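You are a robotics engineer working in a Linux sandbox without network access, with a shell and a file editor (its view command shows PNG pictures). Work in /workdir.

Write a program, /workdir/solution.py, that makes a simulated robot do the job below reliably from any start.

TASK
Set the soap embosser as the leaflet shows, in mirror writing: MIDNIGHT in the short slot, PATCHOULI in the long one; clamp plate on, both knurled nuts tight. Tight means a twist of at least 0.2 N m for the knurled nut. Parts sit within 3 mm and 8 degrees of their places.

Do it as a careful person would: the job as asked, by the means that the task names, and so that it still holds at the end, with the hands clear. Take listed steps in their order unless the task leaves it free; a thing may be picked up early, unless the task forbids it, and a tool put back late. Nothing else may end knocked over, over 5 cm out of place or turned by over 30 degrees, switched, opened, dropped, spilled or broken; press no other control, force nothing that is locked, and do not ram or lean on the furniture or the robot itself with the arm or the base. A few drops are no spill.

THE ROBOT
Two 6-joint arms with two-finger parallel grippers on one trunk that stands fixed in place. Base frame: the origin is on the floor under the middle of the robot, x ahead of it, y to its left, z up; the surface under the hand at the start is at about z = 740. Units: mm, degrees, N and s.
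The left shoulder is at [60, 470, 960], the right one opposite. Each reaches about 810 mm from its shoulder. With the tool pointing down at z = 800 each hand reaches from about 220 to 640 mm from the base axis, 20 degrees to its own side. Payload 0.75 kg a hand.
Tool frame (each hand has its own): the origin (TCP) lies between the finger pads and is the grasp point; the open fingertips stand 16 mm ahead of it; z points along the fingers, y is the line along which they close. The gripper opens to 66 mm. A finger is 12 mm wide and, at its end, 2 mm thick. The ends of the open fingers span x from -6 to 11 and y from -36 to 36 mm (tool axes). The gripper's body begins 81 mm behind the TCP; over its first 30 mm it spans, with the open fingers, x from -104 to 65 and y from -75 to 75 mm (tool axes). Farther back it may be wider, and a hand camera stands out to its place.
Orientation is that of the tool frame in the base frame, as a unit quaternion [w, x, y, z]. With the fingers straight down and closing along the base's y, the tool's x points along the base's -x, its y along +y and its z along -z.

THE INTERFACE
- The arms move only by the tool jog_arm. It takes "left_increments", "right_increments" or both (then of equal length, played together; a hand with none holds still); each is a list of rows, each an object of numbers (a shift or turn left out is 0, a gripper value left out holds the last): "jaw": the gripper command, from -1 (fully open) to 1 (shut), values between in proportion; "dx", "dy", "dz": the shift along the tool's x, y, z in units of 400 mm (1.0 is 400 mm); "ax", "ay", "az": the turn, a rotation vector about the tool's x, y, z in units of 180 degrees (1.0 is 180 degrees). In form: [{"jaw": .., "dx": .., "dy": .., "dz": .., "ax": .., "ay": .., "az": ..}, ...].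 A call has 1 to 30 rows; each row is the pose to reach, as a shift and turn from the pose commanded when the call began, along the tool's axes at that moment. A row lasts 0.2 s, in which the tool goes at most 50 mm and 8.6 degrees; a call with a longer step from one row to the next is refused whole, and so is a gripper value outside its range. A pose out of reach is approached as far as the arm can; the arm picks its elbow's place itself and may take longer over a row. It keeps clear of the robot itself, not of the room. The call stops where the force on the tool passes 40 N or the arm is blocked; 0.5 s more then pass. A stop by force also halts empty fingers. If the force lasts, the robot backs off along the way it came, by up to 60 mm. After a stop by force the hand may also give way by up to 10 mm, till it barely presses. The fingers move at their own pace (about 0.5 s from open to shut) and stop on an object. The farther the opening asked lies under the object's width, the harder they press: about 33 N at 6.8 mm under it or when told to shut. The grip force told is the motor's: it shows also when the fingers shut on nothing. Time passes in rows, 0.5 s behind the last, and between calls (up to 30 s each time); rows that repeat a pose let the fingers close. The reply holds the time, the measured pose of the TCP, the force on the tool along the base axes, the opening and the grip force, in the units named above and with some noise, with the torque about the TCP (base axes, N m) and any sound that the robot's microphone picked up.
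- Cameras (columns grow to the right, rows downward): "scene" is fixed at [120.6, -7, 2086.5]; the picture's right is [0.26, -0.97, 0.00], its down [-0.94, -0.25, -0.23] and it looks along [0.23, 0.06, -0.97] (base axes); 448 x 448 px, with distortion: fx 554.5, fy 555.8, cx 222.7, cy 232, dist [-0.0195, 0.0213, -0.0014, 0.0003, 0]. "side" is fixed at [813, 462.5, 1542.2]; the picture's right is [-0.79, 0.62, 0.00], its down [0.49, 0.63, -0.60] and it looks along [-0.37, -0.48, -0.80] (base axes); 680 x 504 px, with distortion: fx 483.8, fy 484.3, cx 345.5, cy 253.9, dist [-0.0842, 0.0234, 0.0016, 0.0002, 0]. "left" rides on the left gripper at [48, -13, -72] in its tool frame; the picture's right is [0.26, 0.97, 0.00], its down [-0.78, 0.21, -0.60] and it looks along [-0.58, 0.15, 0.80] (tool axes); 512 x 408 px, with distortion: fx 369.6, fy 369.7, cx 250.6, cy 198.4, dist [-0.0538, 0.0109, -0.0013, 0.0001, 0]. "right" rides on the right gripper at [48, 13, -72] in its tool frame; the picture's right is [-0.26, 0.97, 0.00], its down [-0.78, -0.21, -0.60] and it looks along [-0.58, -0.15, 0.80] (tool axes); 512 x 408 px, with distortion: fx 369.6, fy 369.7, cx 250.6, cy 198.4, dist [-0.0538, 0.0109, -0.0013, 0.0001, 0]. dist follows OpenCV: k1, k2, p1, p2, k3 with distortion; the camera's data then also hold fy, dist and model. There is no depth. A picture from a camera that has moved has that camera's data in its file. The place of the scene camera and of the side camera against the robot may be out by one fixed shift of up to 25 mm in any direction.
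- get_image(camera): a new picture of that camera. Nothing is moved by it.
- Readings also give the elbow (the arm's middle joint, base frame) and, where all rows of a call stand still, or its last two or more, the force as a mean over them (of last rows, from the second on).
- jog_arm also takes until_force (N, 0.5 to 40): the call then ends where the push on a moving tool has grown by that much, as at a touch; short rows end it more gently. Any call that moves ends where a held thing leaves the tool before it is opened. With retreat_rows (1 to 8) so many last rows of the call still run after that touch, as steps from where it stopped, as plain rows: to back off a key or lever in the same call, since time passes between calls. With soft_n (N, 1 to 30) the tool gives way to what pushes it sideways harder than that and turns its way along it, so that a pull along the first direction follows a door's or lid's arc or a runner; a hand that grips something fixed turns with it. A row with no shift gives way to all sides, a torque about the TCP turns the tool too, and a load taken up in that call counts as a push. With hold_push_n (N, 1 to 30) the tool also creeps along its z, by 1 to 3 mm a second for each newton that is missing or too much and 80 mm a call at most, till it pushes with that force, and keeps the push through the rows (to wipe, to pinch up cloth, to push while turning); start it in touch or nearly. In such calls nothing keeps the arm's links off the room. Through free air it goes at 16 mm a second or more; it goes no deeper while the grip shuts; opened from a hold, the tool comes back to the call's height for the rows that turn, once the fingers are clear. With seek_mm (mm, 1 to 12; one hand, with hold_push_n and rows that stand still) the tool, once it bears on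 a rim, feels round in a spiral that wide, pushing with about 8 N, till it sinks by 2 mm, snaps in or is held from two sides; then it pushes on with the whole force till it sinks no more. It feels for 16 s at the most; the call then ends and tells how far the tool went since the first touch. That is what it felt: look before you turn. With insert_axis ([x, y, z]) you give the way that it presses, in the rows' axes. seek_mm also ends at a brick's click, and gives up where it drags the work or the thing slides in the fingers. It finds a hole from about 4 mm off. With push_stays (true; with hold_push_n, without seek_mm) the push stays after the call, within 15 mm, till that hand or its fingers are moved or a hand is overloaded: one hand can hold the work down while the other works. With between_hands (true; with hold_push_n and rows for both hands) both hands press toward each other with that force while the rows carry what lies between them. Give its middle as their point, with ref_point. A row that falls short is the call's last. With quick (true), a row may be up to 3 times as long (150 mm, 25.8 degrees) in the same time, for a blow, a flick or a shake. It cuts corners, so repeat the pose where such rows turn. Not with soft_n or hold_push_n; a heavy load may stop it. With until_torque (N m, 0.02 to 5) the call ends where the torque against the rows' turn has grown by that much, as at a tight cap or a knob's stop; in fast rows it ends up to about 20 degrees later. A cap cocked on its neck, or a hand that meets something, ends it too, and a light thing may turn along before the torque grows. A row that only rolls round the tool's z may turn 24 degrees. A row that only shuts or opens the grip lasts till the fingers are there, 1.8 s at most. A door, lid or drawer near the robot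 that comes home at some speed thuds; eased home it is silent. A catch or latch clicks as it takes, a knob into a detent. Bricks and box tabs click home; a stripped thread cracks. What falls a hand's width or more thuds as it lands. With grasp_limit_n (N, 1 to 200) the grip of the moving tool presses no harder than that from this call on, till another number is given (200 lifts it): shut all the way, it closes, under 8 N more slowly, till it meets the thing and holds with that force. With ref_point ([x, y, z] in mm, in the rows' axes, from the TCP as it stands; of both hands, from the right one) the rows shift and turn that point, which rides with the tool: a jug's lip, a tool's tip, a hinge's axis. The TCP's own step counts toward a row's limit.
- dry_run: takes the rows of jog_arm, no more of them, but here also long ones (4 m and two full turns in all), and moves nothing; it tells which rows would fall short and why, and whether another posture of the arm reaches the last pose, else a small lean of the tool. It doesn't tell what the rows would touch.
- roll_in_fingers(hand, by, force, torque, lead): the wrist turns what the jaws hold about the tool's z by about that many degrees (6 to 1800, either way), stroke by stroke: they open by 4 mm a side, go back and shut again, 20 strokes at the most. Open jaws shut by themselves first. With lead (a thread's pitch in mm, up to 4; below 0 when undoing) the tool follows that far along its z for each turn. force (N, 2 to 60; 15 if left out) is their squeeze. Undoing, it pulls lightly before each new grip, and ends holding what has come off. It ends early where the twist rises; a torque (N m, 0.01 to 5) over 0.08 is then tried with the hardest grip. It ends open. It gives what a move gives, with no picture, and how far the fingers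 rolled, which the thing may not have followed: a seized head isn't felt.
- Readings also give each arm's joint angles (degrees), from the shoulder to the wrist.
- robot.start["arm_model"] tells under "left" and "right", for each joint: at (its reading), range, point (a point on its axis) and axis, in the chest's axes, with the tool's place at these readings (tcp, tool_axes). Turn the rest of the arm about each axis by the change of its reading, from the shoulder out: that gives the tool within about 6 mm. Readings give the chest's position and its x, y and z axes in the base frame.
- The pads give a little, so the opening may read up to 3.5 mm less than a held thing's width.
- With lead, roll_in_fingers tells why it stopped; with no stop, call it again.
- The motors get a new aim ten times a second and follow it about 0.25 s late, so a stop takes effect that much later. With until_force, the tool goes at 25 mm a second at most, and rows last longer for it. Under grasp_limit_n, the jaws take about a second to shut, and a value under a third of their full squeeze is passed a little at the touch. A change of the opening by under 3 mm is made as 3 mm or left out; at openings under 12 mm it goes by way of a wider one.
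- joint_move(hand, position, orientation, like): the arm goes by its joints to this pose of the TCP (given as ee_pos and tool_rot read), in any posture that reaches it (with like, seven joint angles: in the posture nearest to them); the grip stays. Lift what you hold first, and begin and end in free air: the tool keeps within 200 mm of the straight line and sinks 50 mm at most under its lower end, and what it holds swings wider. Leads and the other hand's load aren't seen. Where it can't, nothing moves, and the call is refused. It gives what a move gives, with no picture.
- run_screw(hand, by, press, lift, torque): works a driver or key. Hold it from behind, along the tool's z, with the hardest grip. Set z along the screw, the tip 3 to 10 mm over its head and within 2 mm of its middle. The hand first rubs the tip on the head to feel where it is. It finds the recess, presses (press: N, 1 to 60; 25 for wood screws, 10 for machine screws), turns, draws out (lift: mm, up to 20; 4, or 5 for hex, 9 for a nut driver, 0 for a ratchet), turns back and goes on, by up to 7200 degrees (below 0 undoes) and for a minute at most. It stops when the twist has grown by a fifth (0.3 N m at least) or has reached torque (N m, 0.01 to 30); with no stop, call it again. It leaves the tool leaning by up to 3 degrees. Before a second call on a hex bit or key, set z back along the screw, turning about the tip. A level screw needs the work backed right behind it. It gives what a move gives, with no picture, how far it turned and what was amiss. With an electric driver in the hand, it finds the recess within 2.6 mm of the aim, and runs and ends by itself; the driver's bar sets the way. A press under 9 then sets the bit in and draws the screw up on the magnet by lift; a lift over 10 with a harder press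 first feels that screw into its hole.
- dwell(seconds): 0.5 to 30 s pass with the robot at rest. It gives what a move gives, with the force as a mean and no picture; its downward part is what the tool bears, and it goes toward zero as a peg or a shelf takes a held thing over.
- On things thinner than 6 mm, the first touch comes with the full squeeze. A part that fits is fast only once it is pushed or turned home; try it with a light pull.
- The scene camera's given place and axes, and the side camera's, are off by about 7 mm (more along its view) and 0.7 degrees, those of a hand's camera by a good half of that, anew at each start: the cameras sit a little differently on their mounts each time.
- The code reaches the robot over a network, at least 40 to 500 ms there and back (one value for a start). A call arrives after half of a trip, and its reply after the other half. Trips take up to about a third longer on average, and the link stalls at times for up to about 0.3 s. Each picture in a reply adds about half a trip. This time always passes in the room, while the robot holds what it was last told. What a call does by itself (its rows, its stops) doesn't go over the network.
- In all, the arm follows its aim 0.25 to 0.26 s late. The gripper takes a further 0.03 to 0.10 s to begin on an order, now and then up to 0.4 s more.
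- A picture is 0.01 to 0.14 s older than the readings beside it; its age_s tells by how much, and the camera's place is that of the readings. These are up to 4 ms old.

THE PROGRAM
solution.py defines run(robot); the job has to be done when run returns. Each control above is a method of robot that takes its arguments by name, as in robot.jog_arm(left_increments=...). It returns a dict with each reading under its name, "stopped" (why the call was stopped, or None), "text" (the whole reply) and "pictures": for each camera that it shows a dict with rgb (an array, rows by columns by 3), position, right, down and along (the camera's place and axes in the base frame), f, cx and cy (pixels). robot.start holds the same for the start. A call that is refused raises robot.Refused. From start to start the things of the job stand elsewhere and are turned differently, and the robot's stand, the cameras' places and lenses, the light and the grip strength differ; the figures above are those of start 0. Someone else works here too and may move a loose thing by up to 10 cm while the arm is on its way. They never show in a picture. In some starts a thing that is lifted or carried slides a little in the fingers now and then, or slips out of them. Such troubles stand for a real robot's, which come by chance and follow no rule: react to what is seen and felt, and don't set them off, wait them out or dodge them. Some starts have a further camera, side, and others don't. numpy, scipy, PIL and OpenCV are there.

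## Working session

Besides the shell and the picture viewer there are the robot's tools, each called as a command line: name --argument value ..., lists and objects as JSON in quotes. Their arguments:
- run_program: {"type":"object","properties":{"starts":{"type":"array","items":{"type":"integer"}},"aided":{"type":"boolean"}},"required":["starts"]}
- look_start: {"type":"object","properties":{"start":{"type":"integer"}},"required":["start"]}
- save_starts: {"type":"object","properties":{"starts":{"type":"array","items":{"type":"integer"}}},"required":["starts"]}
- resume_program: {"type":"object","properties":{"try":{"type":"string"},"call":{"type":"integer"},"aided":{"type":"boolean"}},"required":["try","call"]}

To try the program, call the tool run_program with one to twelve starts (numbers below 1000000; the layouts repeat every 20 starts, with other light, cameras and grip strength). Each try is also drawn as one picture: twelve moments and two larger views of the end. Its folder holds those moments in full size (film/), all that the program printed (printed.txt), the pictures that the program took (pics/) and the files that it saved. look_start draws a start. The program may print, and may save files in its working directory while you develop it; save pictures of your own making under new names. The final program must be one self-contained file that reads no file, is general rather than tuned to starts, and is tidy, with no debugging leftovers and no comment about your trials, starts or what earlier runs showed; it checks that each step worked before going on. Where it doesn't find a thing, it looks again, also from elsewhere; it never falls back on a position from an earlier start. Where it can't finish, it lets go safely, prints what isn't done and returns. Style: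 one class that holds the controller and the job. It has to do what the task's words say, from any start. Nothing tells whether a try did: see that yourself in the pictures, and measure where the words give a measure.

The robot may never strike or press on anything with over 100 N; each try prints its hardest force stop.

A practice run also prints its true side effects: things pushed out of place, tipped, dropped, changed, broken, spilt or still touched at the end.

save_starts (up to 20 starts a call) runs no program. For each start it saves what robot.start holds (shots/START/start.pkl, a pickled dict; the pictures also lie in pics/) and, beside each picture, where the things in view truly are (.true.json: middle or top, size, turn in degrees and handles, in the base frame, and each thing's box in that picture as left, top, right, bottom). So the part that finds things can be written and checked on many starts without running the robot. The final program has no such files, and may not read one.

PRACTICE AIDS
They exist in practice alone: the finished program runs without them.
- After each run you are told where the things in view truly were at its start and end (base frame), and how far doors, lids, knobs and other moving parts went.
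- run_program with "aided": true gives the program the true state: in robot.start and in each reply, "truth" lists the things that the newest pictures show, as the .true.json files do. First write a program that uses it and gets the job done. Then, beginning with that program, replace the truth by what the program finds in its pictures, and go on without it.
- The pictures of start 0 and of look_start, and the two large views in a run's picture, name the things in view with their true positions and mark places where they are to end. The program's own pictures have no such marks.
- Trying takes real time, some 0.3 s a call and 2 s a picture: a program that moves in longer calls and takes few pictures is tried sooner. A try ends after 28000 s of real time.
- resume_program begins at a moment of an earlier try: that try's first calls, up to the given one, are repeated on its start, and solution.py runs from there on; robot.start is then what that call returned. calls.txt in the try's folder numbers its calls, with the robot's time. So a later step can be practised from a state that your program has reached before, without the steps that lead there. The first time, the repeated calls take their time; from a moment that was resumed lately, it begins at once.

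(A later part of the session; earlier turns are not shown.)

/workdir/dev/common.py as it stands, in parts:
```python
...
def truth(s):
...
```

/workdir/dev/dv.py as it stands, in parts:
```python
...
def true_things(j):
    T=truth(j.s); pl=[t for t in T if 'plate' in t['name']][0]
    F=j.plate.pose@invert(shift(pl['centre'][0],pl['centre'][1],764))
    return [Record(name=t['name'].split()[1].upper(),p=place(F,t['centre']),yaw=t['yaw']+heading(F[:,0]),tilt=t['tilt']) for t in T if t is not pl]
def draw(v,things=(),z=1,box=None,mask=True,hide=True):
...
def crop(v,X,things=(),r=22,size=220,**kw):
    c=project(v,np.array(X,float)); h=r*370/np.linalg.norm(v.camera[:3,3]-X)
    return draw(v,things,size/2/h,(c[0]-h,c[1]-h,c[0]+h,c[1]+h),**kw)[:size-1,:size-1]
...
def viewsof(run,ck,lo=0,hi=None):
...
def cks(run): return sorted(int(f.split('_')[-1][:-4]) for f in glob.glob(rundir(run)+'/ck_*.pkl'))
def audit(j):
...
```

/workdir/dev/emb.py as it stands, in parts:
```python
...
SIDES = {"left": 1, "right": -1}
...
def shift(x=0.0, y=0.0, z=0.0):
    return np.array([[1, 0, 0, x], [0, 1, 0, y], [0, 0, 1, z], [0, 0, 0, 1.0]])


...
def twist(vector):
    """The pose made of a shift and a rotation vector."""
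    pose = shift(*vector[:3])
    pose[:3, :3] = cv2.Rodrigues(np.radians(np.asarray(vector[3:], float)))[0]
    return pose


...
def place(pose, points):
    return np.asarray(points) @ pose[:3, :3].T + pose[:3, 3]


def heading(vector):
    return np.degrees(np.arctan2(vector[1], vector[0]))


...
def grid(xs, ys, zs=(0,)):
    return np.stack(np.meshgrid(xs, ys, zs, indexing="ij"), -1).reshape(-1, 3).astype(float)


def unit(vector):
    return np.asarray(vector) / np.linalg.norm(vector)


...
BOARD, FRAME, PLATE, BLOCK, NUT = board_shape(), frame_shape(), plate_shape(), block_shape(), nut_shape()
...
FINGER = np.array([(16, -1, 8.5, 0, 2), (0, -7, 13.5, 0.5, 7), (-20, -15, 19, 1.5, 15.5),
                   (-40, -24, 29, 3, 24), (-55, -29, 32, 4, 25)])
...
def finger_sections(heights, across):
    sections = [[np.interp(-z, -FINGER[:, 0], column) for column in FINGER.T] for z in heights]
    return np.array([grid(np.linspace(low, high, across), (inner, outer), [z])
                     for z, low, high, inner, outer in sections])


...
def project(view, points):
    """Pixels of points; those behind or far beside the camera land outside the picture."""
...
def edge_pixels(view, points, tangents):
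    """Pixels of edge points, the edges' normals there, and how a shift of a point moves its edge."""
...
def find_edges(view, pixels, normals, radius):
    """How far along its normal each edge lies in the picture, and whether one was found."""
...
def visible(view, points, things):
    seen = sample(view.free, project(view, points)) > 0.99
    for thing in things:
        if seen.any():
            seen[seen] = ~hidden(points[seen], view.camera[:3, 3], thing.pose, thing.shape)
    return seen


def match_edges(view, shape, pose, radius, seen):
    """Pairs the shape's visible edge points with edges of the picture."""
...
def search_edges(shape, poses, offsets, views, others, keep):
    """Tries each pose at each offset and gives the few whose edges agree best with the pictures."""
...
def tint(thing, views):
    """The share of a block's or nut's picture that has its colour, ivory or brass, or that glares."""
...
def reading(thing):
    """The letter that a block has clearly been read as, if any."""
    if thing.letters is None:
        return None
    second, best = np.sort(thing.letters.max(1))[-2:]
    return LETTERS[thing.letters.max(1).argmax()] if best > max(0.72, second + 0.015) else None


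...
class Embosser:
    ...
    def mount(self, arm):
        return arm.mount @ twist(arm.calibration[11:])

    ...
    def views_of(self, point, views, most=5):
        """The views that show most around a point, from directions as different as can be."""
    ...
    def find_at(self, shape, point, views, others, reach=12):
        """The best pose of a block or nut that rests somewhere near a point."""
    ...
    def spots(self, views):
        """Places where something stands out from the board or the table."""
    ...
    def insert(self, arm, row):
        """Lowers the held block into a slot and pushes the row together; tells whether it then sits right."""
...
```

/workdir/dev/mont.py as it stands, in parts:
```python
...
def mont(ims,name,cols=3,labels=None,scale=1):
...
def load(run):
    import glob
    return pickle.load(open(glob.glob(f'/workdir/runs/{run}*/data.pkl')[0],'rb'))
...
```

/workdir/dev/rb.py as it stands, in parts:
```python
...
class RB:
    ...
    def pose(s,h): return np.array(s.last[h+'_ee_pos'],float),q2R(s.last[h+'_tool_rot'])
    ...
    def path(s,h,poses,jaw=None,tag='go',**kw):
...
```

```bash
cd /workdir; cat dev/devtools.py dev/dv.py dev/wrap.py dev/ed.py dev/ev.py dev/nt.sh
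```

```text
import pickle, time, traceback, json, glob, os, sys
import numpy as np, cv2
np.set_printoptions(precision=2,suppress=True,linewidth=200)
def strip(r):
    r=dict(r)
    if 'pictures' in r: r['pictures']={c:{k:v for k,v in p.items() if k!='rgb'} for c,p in r['pictures'].items()}
    return r
class Recorder:
    def __init__(s,robot):
        s.robot=robot; s.start=robot.start; s.Refused=robot.Refused; s.log=[]; s.job=None
    def __getattr__(s,name):
        if name.startswith('__'): raise AttributeError(name)
        def f(**kw):
            t=time.time(); r=getattr(s.robot,name)(**kw)
            why=[fr.name for fr in traceback.extract_stack()[-8:-2]]
            s.log.append(dict(name=name,kw=kw,reply=strip(r),real=time.time()-t,why=why)); return r
        return f
    def save(s,**more): pickle.dump(dict(start=strip(s.start),log=s.log,base=s.__dict__.get('base',0),**more),open('log.pkl','wb'))
def rundir(run):
    return sorted(glob.glob(f'/workdir/runs/{run}'))[0]
class Replay:
    "gives back the recorded replies in order"
    class Refused(Exception): pass
    def __init__(s,run):
        s.dir=rundir(run); s.data=pickle.load(open(s.dir+'/log.pkl','rb')); s.log=s.data['log']; s.i=0
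        s.start=s.data['start']
        nums=sorted(int(os.path.basename(f).split('_')[0]) for f in glob.glob(s.dir+'/pics/*.png')); nums=[n for n in nums if n>0]
        s.num=dict(zip([i for i,l in enumerate(s.log) if l['name']=='get_image'],nums))
        for c,p in s.start['pictures'].items(): p['rgb']=s.pic(0,c)
    def pic(s,n,c): return np.ascontiguousarray(cv2.imread(f'{s.dir}/pics/{n:03d}_{c}.png')[...,::-1])
    def reply(s,i):
        r=dict(s.log[i]['reply'])
        if r.get('pictures'): r['pictures']={c:{**p,'rgb':s.pic(s.num[i],c)} for c,p in r['pictures'].items()}
        return r
    def __getattr__(s,name):
        if name.startswith('__'): raise AttributeError(name)
        def f(**kw):
            if s.i>=len(s.log): raise EOFError
            if s.strict:
                assert s.log[s.i]['name']==name,(s.i,s.log[s.i]['name'],name)
                s.i+=1; return s.reply(s.i-1)
            k=s.i
            while k<len(s.log) and s.log[k]['name']!='get_image': k+=1
            if name=='get_image':
                if k>=len(s.log): raise EOFError
                s.i=k+1; return s.reply(k)
            k-=1
            while s.log[k]['name']=='get_image': k-=1
            return s.reply(k)
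        return f
    strict=False

import io
def _shapes():
    import emb
    return {n:getattr(emb,n) for n in ('BOARD','FRAME','PLATE','BLOCK','NUT','BATTENS')}
def dump(job,path,**more):
    S={id(v):k for k,v in _shapes().items()}
    class P(pickle.Pickler):
        def persistent_id(s,o): return S.get(id(o))
    P(open(path,'wb')).dump({**{k:v for k,v in job.__dict__.items() if k!='robot' and not callable(v)},'readings':strip(job.readings),**more})
def undump(path,robot=None):
    import emb
    S=_shapes()
    class U(pickle.Unpickler):
        def persistent_load(s,k): return S[k]
    j=emb.Embosser.__new__(emb.Embosser); j.__dict__.update(attempt=None,mishaps=[],lost=[],rounds=0); j.__dict__.update(U(open(path,'rb')).load()); j.robot=robot
    if robot is not None: j.readings.update(robot.start)
    return j

def attach(j,r,base=0):
    "notes to a file, numbered by call"
    f=open('notes.txt','w')
    def fmt(w):
        if isinstance(w,(float,np.floating)): return '%.2f'%w
        if isinstance(w,np.ndarray): return '['+' '.join('%.1f'%a for a in w.ravel())+']'
        return str(w)
    r.base=base
    def note(*w): print(base+len(r.log),*map(fmt,w),file=f,flush=True)
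    def check(name=''):
        note('CHECK',name); dump(j,f'ck_{base+len(r.log)}.pkl',views=None); r.save()
    j.note=note; j.check=check
import sys; sys.path.insert(0,'/workdir/dev')
import emb,time,pickle; from emb import *; from devtools import *; from common import truth; from mont import mont
def job(run,n=28):
    "the job after its calibration, rebuilt from a recorded try"
    r=Replay(run); j=Embosser(r); c=pickle.load(open(r.dir+'/cal.pkl','rb'))
    for k,a in j.arms.items(): a.calibration=c['cal'][k]
    j.board,j.frame,j.plate=[Record(shape=s,pose=p) for s,p in zip((BOARD,FRAME,PLATE),c['poses'])]
    r.get_image(camera='scene'); j.views=[]
    for i in [i for i,l in enumerate(r.log) if l['name']=='get_image'][1:n+1]:
        j.call('jog_arm'); j.views.append(j.look(j.arms[r.log[i]['kw']['camera']]))
    j.s=int(r.dir.split('start')[1].split('_')[0])%20
    return j
def true_things(j):
    T=truth(j.s); pl=[t for t in T if 'plate' in t['name']][0]
    F=j.plate.pose@invert(shift(pl['centre'][0],pl['centre'][1],764))
    return [Record(name=t['name'].split()[1].upper(),p=place(F,t['centre']),yaw=t['yaw']+heading(F[:,0]),tilt=t['tilt']) for t in T if t is not pl]
def draw(v,things=(),z=1,box=None,mask=True,hide=True):
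    im=v.image[...,::-1].copy()
    if mask: im[v.free<.5]=im[v.free<.5]*.8+[50,0,0]
    x0,y0,x1,y1=box or (0,0,im.shape[1],im.shape[0])
    im=cv2.warpAffine(im,np.array([[z,0,(-x0+.5)*z-.5],[0,z,(-y0+.5)*z-.5]],float),(int((x1-x0)*z),int((y1-y0)*z)),flags=cv2.INTER_CUBIC).clip(0,255).astype(np.uint8)
    for t in things:
        P=place(t.pose,t.shape.points); P=P[visible(v,P,[t] if hide else [])]
        if len(P):
            for p in (project(v,P)-[x0,y0]+.5)*z-.5: cv2.circle(im,tuple(int(round(a*8)) for a in p),6 if z<3 else 10,(0,0,255),-1,cv2.LINE_AA,3)
    return im
def crop(v,X,things=(),r=22,size=220,**kw):
    c=project(v,np.array(X,float)); h=r*370/np.linalg.norm(v.camera[:3,3]-X)
    return draw(v,things,size/2/h,(c[0]-h,c[1]-h,c[0]+h,c[1]+h),**kw)[:size-1,:size-1]
def scat(x,y,c=None,title='',size=(210,260),yl=None):
    x=np.asarray(x,float); y=np.asarray(y,float); W,H=size; im=np.full((H,W,3),255,np.uint8)
    x0,x1=x.min()-1e-6,x.max()+1e-6; y0,y1=yl or (y.min()-1e-6,y.max()+1e-6)
    c=np.zeros(len(x)) if c is None else np.asarray(c,float); col=cv2.applyColorMap(np.uint8(255*(c-c.min())/(np.ptp(c)+1e-9))[:,None],cv2.COLORMAP_JET)[:,0]
    Y=lambda b:int(H-16-(b-y0)/(y1-y0)*(H-34))
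    cv2.line(im,(0,Y(0)),(W,Y(0)),(200,200,200))
    for a,b,k in zip(x,y,col): cv2.circle(im,(int(6+(a-x0)/(x1-x0)*(W-12)),Y(b)),1,k.tolist(),-1)
    cv2.putText(im,'%s y %.1f..%.1f'%(title,y0,y1),(3,12),0,.4,(0,0,0)); cv2.putText(im,'x %.1f..%.1f'%(x0,x1),(3,H-3),0,.4,(0,0,0)); im[:,-1]=0; im[-1]=0
    return im
def viewat(run,call,ck=None):
    "the view that a recorded try took at a call"
    r=Replay(run); base=r.data.get('base',0); cks=sorted(int(f.split('_')[-1][:-4]) for f in glob.glob(r.dir+'/ck_*.pkl'))
    j=undump(r.dir+'/ck_%d.pkl'%(ck or max([c for c in cks if c<call] or cks[:1])))
    for l in r.log[:call-base]: j.readings.update(l['reply'])
    j.robot=Record(get_image=lambda camera:r.reply(call-base-1))
    return j,j.look(j.arms[r.log[call-base-1]['kw']['camera']])
def bright(im): return (255*(im/max(np.percentile(im,99),1)).clip(0,1)**.6).astype(np.uint8)
def pics(run,calls,cols=3,scale=.8,box=None):
    r=Replay(run); b=r.data.get('base',0); idx=[i for i in r.num if i+1+b in calls] if not isinstance(calls,int) else list(r.num)[calls:]
    ims=[bright(np.ascontiguousarray(list(r.reply(i)['pictures'].values())[0]['rgb'][::-1,::-1,::-1])) for i in idx]
    if box: ims=[im[box[1]:box[3],box[0]:box[2]] for im in ims]
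    mont(ims,'/workdir/v/a.png',cols,[i+1+b for i in idx],scale)
def calls(run,lo,hi):
    d=pickle.load(open(rundir(run)+'/log.pkl','rb')); b=d.get('base',0)
    for i,l in enumerate(d['log']):
        if lo<=i+1+b<=hi and l['name']!='get_image':
            r=l['reply']; n='left' if 'left_increments' in l['kw'] or l['kw'].get('hand')=='left' else 'right'
            print(i+1+b,'/'.join(l['why'][-3:]),r['t'],n[0],r[n+'_ee_pos'],r[n+'_opening'],r[n+'_grasp_force'],r[n+'_contact_force'],r['stopped'] or '',*[x for x in r['text'].split('\n') if not x.startswith(('left','right','chest','t:'))])
def viewsof(run,ck,lo=0,hi=None):
    "the job at a checkpoint and the scan views taken before it"
    r=Replay(run); j=undump(r.dir+'/ck_%d.pkl'%ck); V=[]; keep=dict(j.readings); held={n:a.held for n,a in j.arms.items()}
    for a in j.arms.values(): a.held=None
    for i,l in enumerate(r.log[:hi or ck]):
        j.readings.update(l['reply'])
        if i>=lo and l['name']=='get_image' and l['kw']['camera']!='scene':
            j.robot=Record(get_image=lambda camera:r.reply(i)); v=j.look(j.arms[l['kw']['camera']]); v.call=i+1; v.why=l['why']; V.append(v)
    j.readings=keep; j.s=int(r.dir.split('start')[1].split('_')[0])%20
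    return j,V
def cks(run): return sorted(int(f.split('_')[-1][:-4]) for f in glob.glob(rundir(run)+'/ck_*.pkl'))
def audit(j):
    T=true_things(j); out=[]; used=[]
    for t in T:
        c=[x for x in j.loose if np.hypot(*(x.pose[:2,3]-t.p[:2]))<11 and x.shape is BLOCK]; used+=c
        if not c: out.append('-%s%s(%d,%d)'%(t.name,'' if t.tilt<10 else '~',*t.p[:2]))
        elif upright(c[0])!=(t.tilt<10) or (t.tilt<10 and reading(c[0])!=t.name): out.append('!%s%s>%s%s'%(t.name,'' if t.tilt<10 else '~',reading(c[0]),'' if upright(c[0]) else '~'))
    extra=[('nut' if x.shape is NUT else reading(x) or ('?' if upright(x) else '~'))+('%.2f'%x.merit)[1:] for x in without(j.loose,*used)]
    return ' '.join(out+['| +']+extra)
import sys; sys.path.insert(0,'/workdir/dev')
import emb, devtools, traceback
from emb import *
def run(robot):
    r=devtools.Recorder(robot); j=Embosser(r); devtools.attach(j,r)
    try: j.start(); j.work()
    except Exception: traceback.print_exc(file=sys.stdout,limit=-2)
    r.save()
P='/workdir/dev/emb.py'
s=open(P).read()
def sub(a,b,new):
    global s
    assert s.count(a)==1,(a,s.count(a))
    i=s.index(a); k=s.index(b,i) if b else len(s)
    s=s[:i]+new+s[k:]
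def rep(a,b):
    global s
    assert s.count(a)==1,(a,s.count(a)); s=s.replace(a,b)
def save(): compile(s,P,'exec'); open(P,'w').write(s)
import sys; sys.path.insert(0,'/workdir/dev')
from dv import *
for run in sys.argv[1:]:
    d=pickle.load(open(rundir(run)+'/log.pkl','rb'))
    for i,l in enumerate(d['log']):
        r=l['reply']; t=[x for x in r['text'].split('\n') if not x.startswith(('left_','right_','chest','t:')) and x and 'torque grew' not in x and 'joints allow' not in x]
        if l['name']!='get_image' and t:
            n='left' if 'left_increments' in l['kw'] or l['kw'].get('hand')=='left' else 'right'
            print(run[4:],i+1+d.get('base',0),'/'.join(l['why'][-4:-2]),n[0],len(l['kw'].get(n+'_increments',[])),np.round(r[n+'_ee_pos']),r[n+'_opening'],' '.join(t)[:130])
#!/bin/bash
cut -c1-150 /workdir/runs/$1/notes.txt | sed -e 's/ \[0\.[0-9] 0\.[0-9] 0\.[0-9] 0\.[0-9] [01]\.[0-9] 0\.[0-9]\]$//' -e 's/-0\.0/0/g;s/\.0\b//g;s/ None//g'
```

```bash
cd /workdir; export OMP_NUM_THREADS=1; cat > t.py <<'E'
import sys; sys.path.insert(0,'/workdir/dev')
from dv import *
for s in (4,9,18,0,11):
    run='016_start%d'%s
    j=undump(rundir(run)+'/ck_%d.pkl'%cks(run)[0]); j.s=s
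    T=truth(s); pl=[t for t in T if 'plate' in t['name']][0]
    print(s,'plate true',pl['centre'],pl['yaw'],'found',j.plate.pose[:3,3],heading(j.plate.pose[:,0]),'frame',j.frame.pose[:3,3],heading(j.frame.pose[:,0]))
    for a in j.arms.values(): print('  ',a.calibration.round(1))
    print('  ',audit(j), len(j.loose))
E
python t.py
```

```text
4 plate true [342.0, -44.0, 762.0] -90.0 found [350.21 -42.05 764.  ] 1.1383359333982412 frame [460.32 -33.58 762.  ] 1.1203181360293735
   [ 0.1  0.2  0.1 -3.9  0.9  0.7  1.6 -5.9  1.9  0.2 -0.1  1.2 -2.1  9.1 -0.   0.  -0. ]
   [ 1.7  0.6 -0.2 -2.8 -4.7  1.8 -1.6  5.9 -2.  -0.4 -0.6  0.  -1.1  3.5 -0.6  0.1  0.1]
   -N(551,-63) -H~(252,-22) | + nut.81 E.64 I.56 nut.54 L.54 18
9 plate true [442.0, 56.0, 762.0] -90.0 found [448.08  52.51 764.  ] -0.8685947415643334 frame [558.39  50.9  762.  ] -0.8382418610672644
   [  1.9   0.2  -0.5  -4.1  -3.6  -8.4  -3.   -1.8  -3.6   0.2   0.    0.1   6.6 -11.2  -0.2  -0.3  -0. ]
   [-1.1  0.  -0.2  0.5  2.1 -0.8  3.   1.8  0.8 -0.1  0.  -3.1 -2.   5.3  0.2 -0.3 -0.1]
   -I(404,199) -D(560,203) -G(590,305) | + nut.80 nut.79 L.67 I.60 E.54 17
18 plate true [392.0, 6.0, 762.0] -90.0 found [387.31  10.36 764.  ] 1.0261379476034056 frame [497.37  12.26 762.  ] 1.0421249037826297
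   [ 0.6 -0.1 -1.3 -4.3  4.  -1.3  1.1 -1.2 -5.5  0.4  0.5  3.6  3.2 -7.3 -0.4  0.  -0. ]
   [ 1.8 -0.2 -0.1 -2.6 -1.2 -4.1 -1.1  1.2  2.5 -0.5  0.3  0.7  2.3  5.5 -0.4  0.  -0.1]
   -I(329,264) -G(334,197) -P(564,31) -A(432,156) | + nut.87 L.73 I.69 E.59 nut.53 16
0 plate true [342.0, 56.0, 762.0] -90.0 found [345.76  53.14 764.  ] -0.7983345941705566 frame [455.93  51.6  762.  ] -0.818502594241532
   [ 1.   0.5 -0.5 -0.8 -2.8  2.7 -2.4  0.6 -0.4  0.1 -0.3  0.8 -0.9 -8.3  0.1  0.1 -0. ]
   [-1.5 -0.4  0.2  2.   1.4 -1.   2.4 -0.6  3.2 -0.2  0.2  2.3  2.3  3.8 -0.5  0.  -0.1]
   | + nut.80 nut.78 I.64 L.61 E.61 20
11 plate true [442.0, 56.0, 762.0] -90.0 found [441.1   54.93 764.  ] 0.16211740888673315 frame [551.3   55.22 762.  ] 0.17384240653249658
   [-0.7 -0.4  0.2  1.6  0.9 -2.2  1.7 -0.9  0.2 -0.   0.2 -2.9 -3.6  6.2 -0.  -0.3 -0.1]
   [ 1.1 -0.3  0.3 -3.2 -0.9  0.2 -1.7  0.9  0.8 -0.4  0.  -4.4  0.1  1.4 -0.1  0.   0.2]
   | + nut.84 nut.80 ~.74 E.70 L.70 20
```

```bash
cd /workdir; export OMP_NUM_THREADS=1; cat > t.py <<'E'
import sys; sys.path.insert(0,'/workdir/dev')
from dv import *
ims=[]
for s in (4,9,18):
    run='016_start%d'%s
    j,V=viewsof(run,cks(run)[0])
    V=[v for v in V if 'inspect' not in v.why]
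    T=true_things(j)
    miss=[t for t in T if not any(np.hypot(*(x.pose[:2,3]-t.p[:2]))<11 for x in j.loose)]
    sp=j.spots(V)
    for t in miss:
        near=[(sh is NUT,p.round()) for sh,p in sp if np.hypot(*(p-t.p)[:2])<14]
        seeing=j.views_of(t.p,V)
        f=j.find_at(BLOCK,t.p,V,[j.frame,j.plate])
        tn=[max(tint(Record(shape=BLOCK,pose=shift(*p+o)),j.views_of(p,V)) for o in grid((-6,0,6),(-6,0,6))) for _,p in near]
        print(s,t.name,t.p.round(),t.tilt,near,np.round(tn,2),len(seeing),'fit %.2f %d merit %.2f'%(f.score,f.count,f.merit),reading(f),(f.pose[:3,3]-t.p).round(1))
        ims+=[crop(v,t.p,r=35,size=130) for v in (seeing*3)[:3]]
mont(ims,'/workdir/v/a.png',9)
E
python t.py
```

```text
4 N [552. -63. 754.] 0 [(False, array([553., -56., 748.]))] [0.72] 5 fit 0.50 306 merit 0.31 None [0.7 6.2 0.2]
4 H [253. -23. 747.] 90 [(False, array([248., -14., 748.]))] [0.66] 5 fit 0.52 219 merit 0.45 None [-0.4  7.1 -1. ]
9 I [404. 199. 762.] 0 [(False, array([408., 199., 756.]))] [0.5] 5 fit 0.53 334 merit 0.34 None [-0.1  0.1 -0.1]
9 D [560. 204. 762.] 0 [(False, array([558., 198., 756.]))] [0.43] 5 fit 0.46 322 merit 0.20 None [ 1.2 -0.1 -0.5]
9 G [591. 305. 762.] 0 [(False, array([590., 306., 756.]))] [0.67] 5 fit 0.47 271 merit 0.47 None [ 2.8  1.3 -5.8]
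18 I [330. 264. 762.] 0 [(False, array([334., 262., 756.]))] [0.64] 5 fit 0.44 325 merit 0.34 None [ 5.4 -1.5 -0.4]
18 G [335. 197. 762.] 0 [(False, array([341., 196., 756.]))] [0.49] 5 fit 0.41 347 merit 0.22 None [ 4.3 -1.4 -0.4]
18 P [565.  32. 762.] 0 [(False, array([562.,  27., 756.]))] [0.79] 5 fit 0.59 323 merit 0.47 P [ 0.2  0.8 -1.2]
18 A [433. 156. 762.] 0 [(False, array([434., 151., 756.]))] [0.5] 5 fit 0.56 328 merit 0.36 None [3.5 0.1 0.5]
```

View /workdir/v/a.png

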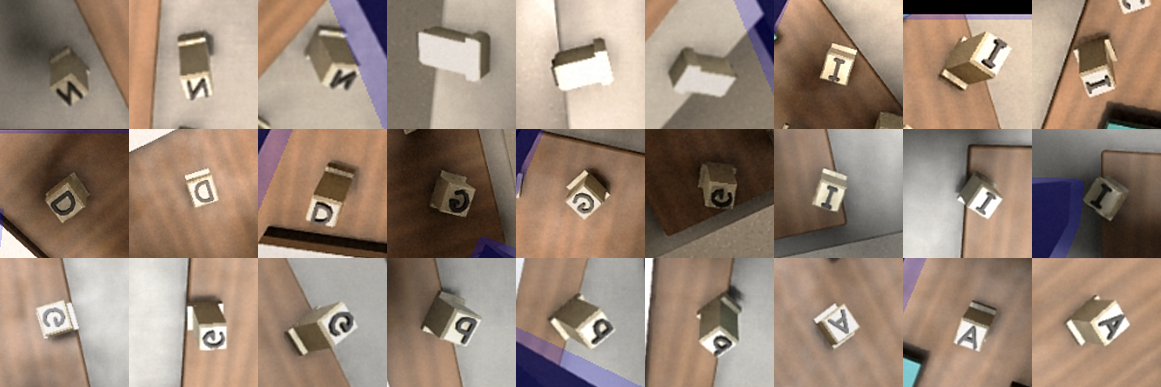

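```bash
cd /workdir; export OMP_NUM_THREADS=1; cat > t.py <<'E'
import sys; sys.path.insert(0,'/workdir/dev')
from dv import *
for s in (4,9,18,0,11,2,8,12,14,16):
    run='016_start%d'%s
    j,V=viewsof(run,cks(run)[0])
    V=[v for v in V if 'inspect' not in v.why]
    print(s,len(V),'scores',np.round(np.sort([t.score for t in j.loose]),2)[::3])
    if s not in (4,9,18,0): continue
    out=[]
    for v in V:
        e=[]
        for t in j.loose:
            if t.shape is BLOCK and j.views_of(t.pose[:3,3],[v]):
                st=np.arange(-5,5.1,.5); g,=search_edges(BLOCK,[t.pose],grid(st,st),[v],[],1); e.append(g[:2,3]-t.pose[:2,3])
        out.append(v.arm.name[0]+('%d:%.1f,%.1f'%(len(e),*np.median(e,0)) if e else '-'))
    print(' '.join(out))
E
python t.py
```

```text
4 34 scores [0.5  0.55 0.59 0.61 0.63 0.64]
l4:-0.5,-5.0 l4:-1.8,-2.8 l5:-1.5,-5.0 l5:-1.0,-5.0 l5:0.5,-5.0 l2:0.2,-5.0 l2:0.2,-5.0 l3:-0.5,0.0 l4:0.0,0.0 l2:0.0,-0.2 l4:0.2,0.0 l1:0.0,0.0 l2:-0.5,0.5 l5:0.0,0.5 l2:0.5,-0.5 l1:0.5,0.0 l5:0.0,0.0 l5:0.0,0.0 l4:0.8,-0.8 r4:-1.5,5.0 r5:0.0,0.5 r6:-0.2,0.2 r3:-0.5,5.0 r4:0.0,5.0 r2:0.8,5.0 r2:1.0,5.0 r4:0.5,0.5 r6:0.0,0.0 r6:-0.8,-0.5 r6:-0.2,0.0 r1:0.5,0.5 r2:0.0,0.0 r2:0.0,0.0 r4:0.0,-0.2
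9 34 scores [0.51 0.57 0.6  0.63 0.65 0.79]
l3:-0.5,0.5 l2:-1.2,-0.5 l2:-0.5,-0.2 l2:0.0,-0.2 l2:-0.2,-0.5 l3:0.0,0.0 l3:0.0,0.0 l3:0.5,0.5 l3:1.5,-1.0 l3:-0.5,0.0 l3:0.0,0.0 l3:0.5,0.0 l1:4.0,1.5 l3:0.0,3.5 l4:-0.5,0.0 l3:0.0,0.0 l4:0.8,0.0 l3:0.0,0.0 l5:-5.0,-1.5 r4:0.0,0.5 r1:1.0,0.0 r2:-2.2,-0.5 r1:-1.5,-1.0 r5:0.0,-0.5 r5:0.0,-0.5 r5:0.0,-0.5 r5:0.5,0.0 r3:0.0,0.0 r2:-0.2,-0.2 r3:0.0,0.0 r6:-0.2,0.0 r4:0.0,0.0 r4:-0.2,0.2 r7:0.0,0.0
18 36 scores [0.52 0.59 0.62 0.63 0.69 0.87]
l6:0.0,0.5 l5:0.5,-1.5 l3:-0.5,0.0 l4:1.8,-0.5 l4:0.8,0.0 l4:-1.0,0.0 l4:-1.0,0.0 l4:0.2,-0.2 l2:0.0,-0.2 l1:4.5,-2.5 l1:1.0,0.5 l- l1:4.5,-1.5 l2:-0.2,0.0 l3:-0.5,-1.0 l5:0.0,0.0 l5:-1.5,-0.5 l- l5:0.5,0.0 r4:-2.8,0.2 r5:0.0,0.0 r5:-0.5,0.5 r3:0.0,0.0 r5:-0.5,0.0 r4:-1.8,0.0 r4:-1.8,0.2 r3:0.0,0.5 r5:0.0,0.0 r6:-0.5,0.0 r4:0.0,0.2 r4:0.0,0.0 r3:-0.5,-0.5 r2:0.0,0.0 r3:0.0,0.0 r1:-0.5,0.0 r4:-0.2,0.2
0 35 scores [0.6  0.61 0.62 0.66 0.68 0.68 0.78]
l4:-0.2,0.2 l3:0.0,0.0 l3:-0.5,-0.5 l2:0.0,0.5 l2:0.2,0.0 l7:0.0,0.5 l7:0.0,0.5 l3:-0.5,0.0 l2:-0.5,0.2 l3:-0.5,0.0 l3:0.0,0.0 l1:0.0,-0.5 l2:0.0,0.0 l2:0.0,0.2 l3:0.5,0.5 l4:0.5,-0.2 l3:0.0,0.0 l3:0.0,0.5 l5:0.0,0.5 r4:0.0,0.0 r2:-0.8,0.0 r2:-0.2,0.0 r3:-0.5,0.0 r3:-0.5,-0.5 r5:0.0,0.0 r5:0.0,0.0 r2:0.0,-0.2 r8:0.0,0.0 r5:0.0,0.0 r3:1.0,0.5 r5:0.5,-0.5 r5:0.0,0.0 r4:-0.2,-0.2 r3:0.0,0.0 r4:0.0,0.0
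11 35 scores [0.67 0.68 0.7  0.73 0.74 0.74 0.8 ]
2 35 scores [0.58 0.65 0.67 0.67 0.69 0.72 0.74]
8 35 scores [0.56 0.6  0.64 0.67 0.68 0.72 0.82]
12 35 scores [0.58 0.61 0.66 0.69 0.7  0.75 0.76]
14 34 scores [0.63 0.66 0.68 0.7  0.72 0.73 0.81]
16 36 scores [0.59 0.7  0.7  0.72 0.74 0.75 0.81]
```

```bash
cd /workdir; export OMP_NUM_THREADS=1; cat > t.py <<'E'
import sys; sys.path.insert(0,'/workdir/dev')
from dv import *
for s in (4,9,18):
    run='016_start%d'%s
    j,V=viewsof(run,cks(run)[0])
    V=[v for v in V if 'inspect' not in v.why]
    th=[j.board,j.frame,j.plate]; out=[]
    for v in V:
        e=''
        for t in th:
            seen=visible(v,place(t.pose,t.shape.points),th)
            if seen.sum()>20:
                m=match_edges(v,t.shape,t.pose,2,seen); e+='%d'%min(9,10*np.exp(-m.offsets**2).sum()/seen.sum())
            else: e+='-'
        out.append(v.arm.name[0]+e)
    print(s,' '.join(out))
    if s==4: mont([draw(V[i],th,mask=False) for i in (0,2,8,13,19,26)],'/workdir/v/a.png',3,None,.8)
E
python t.py
```

```text
4 l778 l579 l589 l689 l768 l878 l878 l489 l879 l7-9 l678 l6-- l8-9 l7-- l7-- l8-- l84- l7-- l667 r387 r887 r687 r677 r787 r496 r496 r42- r6-- r268 r3-- r8-6 r6-- r6-- r57-
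9 l599 l698 l799 l689 l998 l778 l678 l43- l52- l7-- l7-- l89- l44- l1-1 l4-7 l8-- l6-- l--- l22- r699 r689 r578 r688 r789 r899 r889 r887 r69- r88- r7-- r778 r6-- r5-- r6-8
18 l378 l622 l486 l486 l286 l688 l688 l21- l330 l3-2 l423 l2-- l3-2 l787 l30- l62- l36- l2-- l5-- r299 r699 r699 r499 r499 r699 r699 r8-- r79- r798 r7-- r89- r8-9 r6-- r7-- r9-- r68-
```

View /workdir/v/a.png

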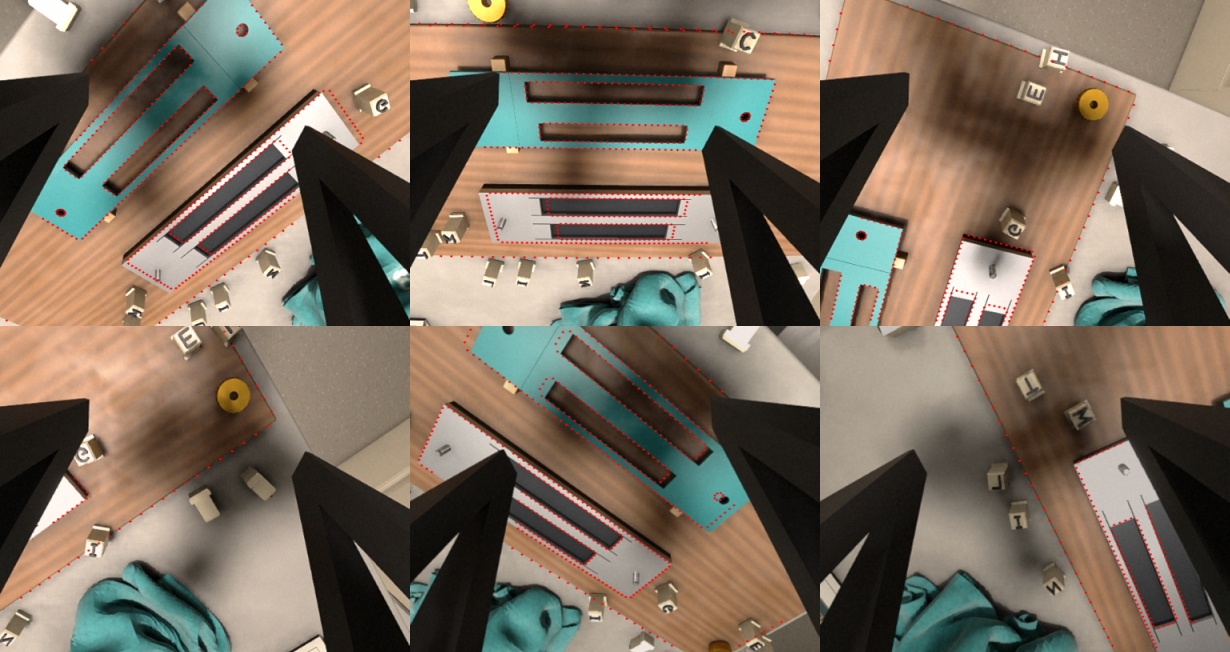

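```bash
cd /workdir; export OMP_NUM_THREADS=1; cat > t.py <<'E'
import sys; sys.path.insert(0,'/workdir/dev')
from dv import *
ims=[]; D={}
for s in (0,2,4,8,9,11,12,14,16,18):
    run='016_start%d'%s
    j,V=viewsof(run,cks(run)[0])
    for n,a in j.arms.items():
        W=[v for v in V if v.arm is a]
        im=np.percentile([v.image.mean(2) for v in W],85,axis=0)
        D[s,n]=dict(im=im.astype(np.float32),mount=a.mount,cal=a.calibration,focal=W[0].focal,centre=W[0].centre,dist=W[0].distortion,white=a.white)
        if s in (0,9,18) :
            v=W[0]; v=Record(**vars(v)); v.camera=j.mount(a); v.image=np.dstack([im]*3)
            o=draw(v,mask=False)
            sec=finger_sections(FINGER[:,0],2)+[0,33.05,0]
            for sg in (1,-1):
                for k in range(4):
                    P=project(v,sec[:,k]*[1,sg,1]); cv2.polylines(o,[np.int32(P*8)],False,(0,0,255),1,cv2.LINE_AA,3)
            ims.append(o)
pickle.dump(D,open('/tmp/fing.pkl','wb'))
mont(ims,'/workdir/v/a.png',3,None,.8)
E
python t.py
```

```text
(no output)
```

View /workdir/v/a.png

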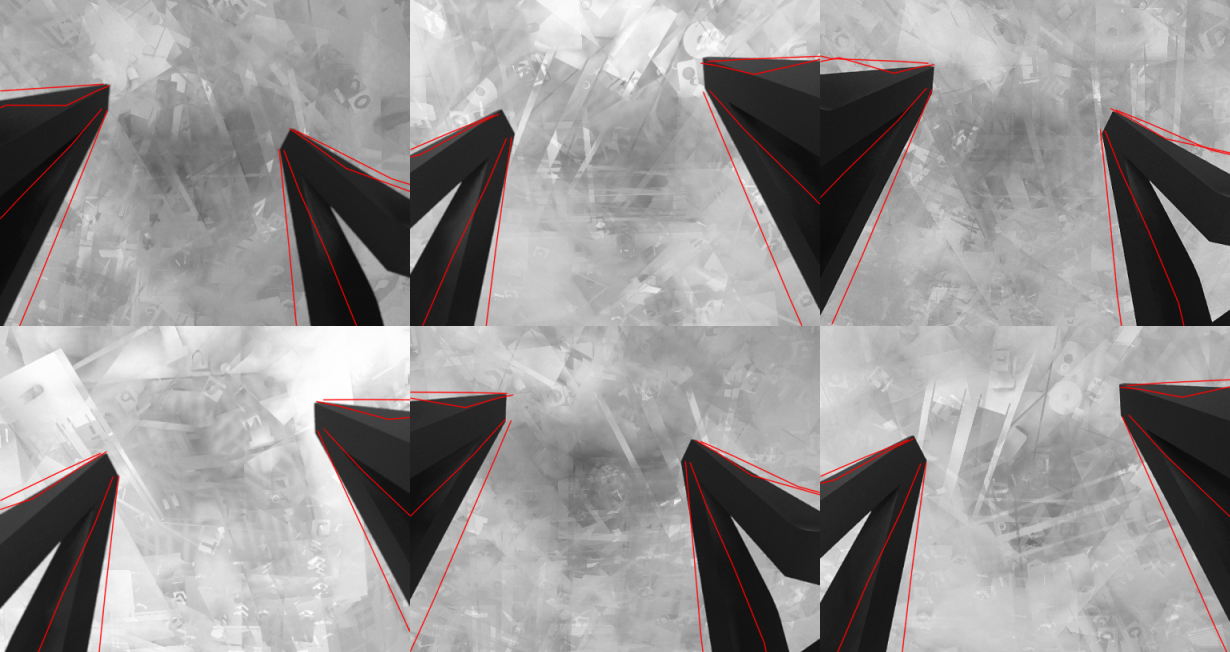

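```bash
cd /workdir; export OMP_NUM_THREADS=1; cat > t.py <<'E'
import sys; sys.path.insert(0,'/workdir/dev')
from dv import *
D=pickle.load(open('/tmp/fing.pkl','rb'))
keys=list(D); W={}
for k,d in D.items():
    W[k]=Record(image=np.dstack([d['im']]*3),free=np.ones(d['im'].shape,np.float32),field=None,focal=d['focal'],centre=d['centre'],distortion=d['dist'],camera=d['mount']@twist(d['cal'][11:]))
Z=[-8,16,16,-8]
# left hand: near finger is at -y; chain back-tip-tip-back; x, outward y
x0=np.array([[[-10,33.9],[-1,33.05],[8.5,33.05],[14,33.9]]]*2,float)
def shape(x,side):
    E=[]
    for f,sg in zip(x,(-1,1)):
        P=np.c_[f[:,0],f[:,1]*sg*side,Z]; E+=list(zip(P,P[1:]))
    pts=[];tan=[]
    for (a,b),n in zip(E,(8,5,8)*2):
        pts+=[a+(b-a)*(i+.75)/(n+.5) for i in range(n)]; tan+=[unit(b-a)]*n
    return np.array(pts),np.array(tan)
def cams(y): return {k:D[k]['mount']@twist(D[k]['cal'][11:]+y[i]) for i,k in enumerate(keys)}
x=x0.copy(); y=np.zeros((20,6)); sd=np.array([.7,.7,1.2,.2,.2,.2])
for R in (14,10,7,5,3,2,2):
    M={}
    for k,c in cams(y).items():
        v=W[k]; v.camera=c; P,T=shape(x,SIDES[k[1]]); px,n,_=edge_pixels(v,P,T); o,f=find_edges(v,px,n,R); M[k]=(px+n*o[:,None],n,f)
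    def res(p):
        xx=p[:16].reshape(2,4,2); yy=p[16:].reshape(20,6); r=[(xx-x0).ravel()/5]
        e=(yy/sd).ravel(); r.append(e/(1+e*e)**.25)
        for k,c in cams(yy).items():
            v=W[k]; v.camera=c; m=((project(v,shape(xx,SIDES[k[1]])[0])-M[k][0])*M[k][1]).sum(1)*M[k][2]; r.append(m/(1+(m/.5)**2)**.25)
        return np.concatenate(r)
    p=least_squares(res,np.r_[x.ravel(),y.ravel()],max_nfev=12).x; x=p[:16].reshape(2,4,2); y=p[16:].reshape(20,6)
    r=res(p)[16+120:].reshape(20,-1)
print(x.round(2).tolist()); print('rms per point',np.sqrt((r**2).mean(0)).round(1))
for k,a,rr in zip(keys,y,r): print(k,a.round(1),'%.2f'%rr.std())
E
python t.py
```

```text
[[[-10.05, 35.29], [-1.16, 32.83], [8.84, 32.95], [13.36, 35.63]], [[-9.81, 35.36], [-1.05, 32.81], [8.94, 32.76], [13.67, 34.83]]]
rms per point [0.1 0.1 0.1 0.1 0.1 0.1 0.1 0.1 0.1 0.1 0.2 0.1 0.1 0.4 0.1 0.2 0.1 0.1 0.1 0.1 0.1 0.1 0.1 0.1 0.1 0.1 0.1 0.1 0.1 0.1 0.1 0.1 0.1 0.1 0.9 0.2 0.2 0.1 0.1 0.1 0.1 0.1]
(0, 'left') [-0.1 -0.2  0.9  0.  -0.  -0.1] 0.18
(0, 'right') [-0.7  1.3 -0.2 -0.  -0.1  0.1] 0.21
(2, 'left') [ 0.8 -0.3 -0.   0.   0.   0.1] 0.19
(2, 'right') [ 0.9  0.3 -0.3 -0.   0.1 -0.2] 0.17
(4, 'left') [ 0.2  0.1  0.4 -0.   0.   0.2] 0.10
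(4, 'right') [-0.2 -0.6  1.7  0.1 -0.   0.1] 0.18
(8, 'left') [ 0.2 -0.8  0.1  0.   0.   0. ] 0.18
(8, 'right') [ 0.5  0.3 -0.4 -0.   0.  -0.2] 0.18
(9, 'left') [-0.2 -1.5  1.7  0.1 -0.  -0.1] 0.15
(9, 'right') [ 0.2 -0.6 -0.6  0.   0.   0.1] 0.18
(11, 'left') [ 0.1 -0.  -0.4  0.   0.  -0.1] 0.17
(11, 'right') [ 0.3 -0.1 -0.1  0.   0.   0.1] 0.19
(12, 'left') [ 0.1 -0.1 -0.1  0.   0.  -0.1] 0.15
(12, 'right') [ 0.5 -0.2  0.3  0.   0.   0.4] 0.18
(14, 'left') [ 0.3  0.4 -0.9 -0.   0.   0.1] 0.20
(14, 'right') [ 0.2  0.6  0.  -0.1  0.  -0.2] 0.17
(16, 'left') [ 0.5  0.2 -0.5 -0.   0.1 -0. ] 0.08
(16, 'right') [ 0.5  0.8 -0.1 -0.   0.   0.2] 0.18
(18, 'left') [ 1.7 -0.2  1.2  0.   0.1  0.2] 0.23
(18, 'right') [ 0.2  0.6 -0.3 -0.   0.  -0.1] 0.22
```

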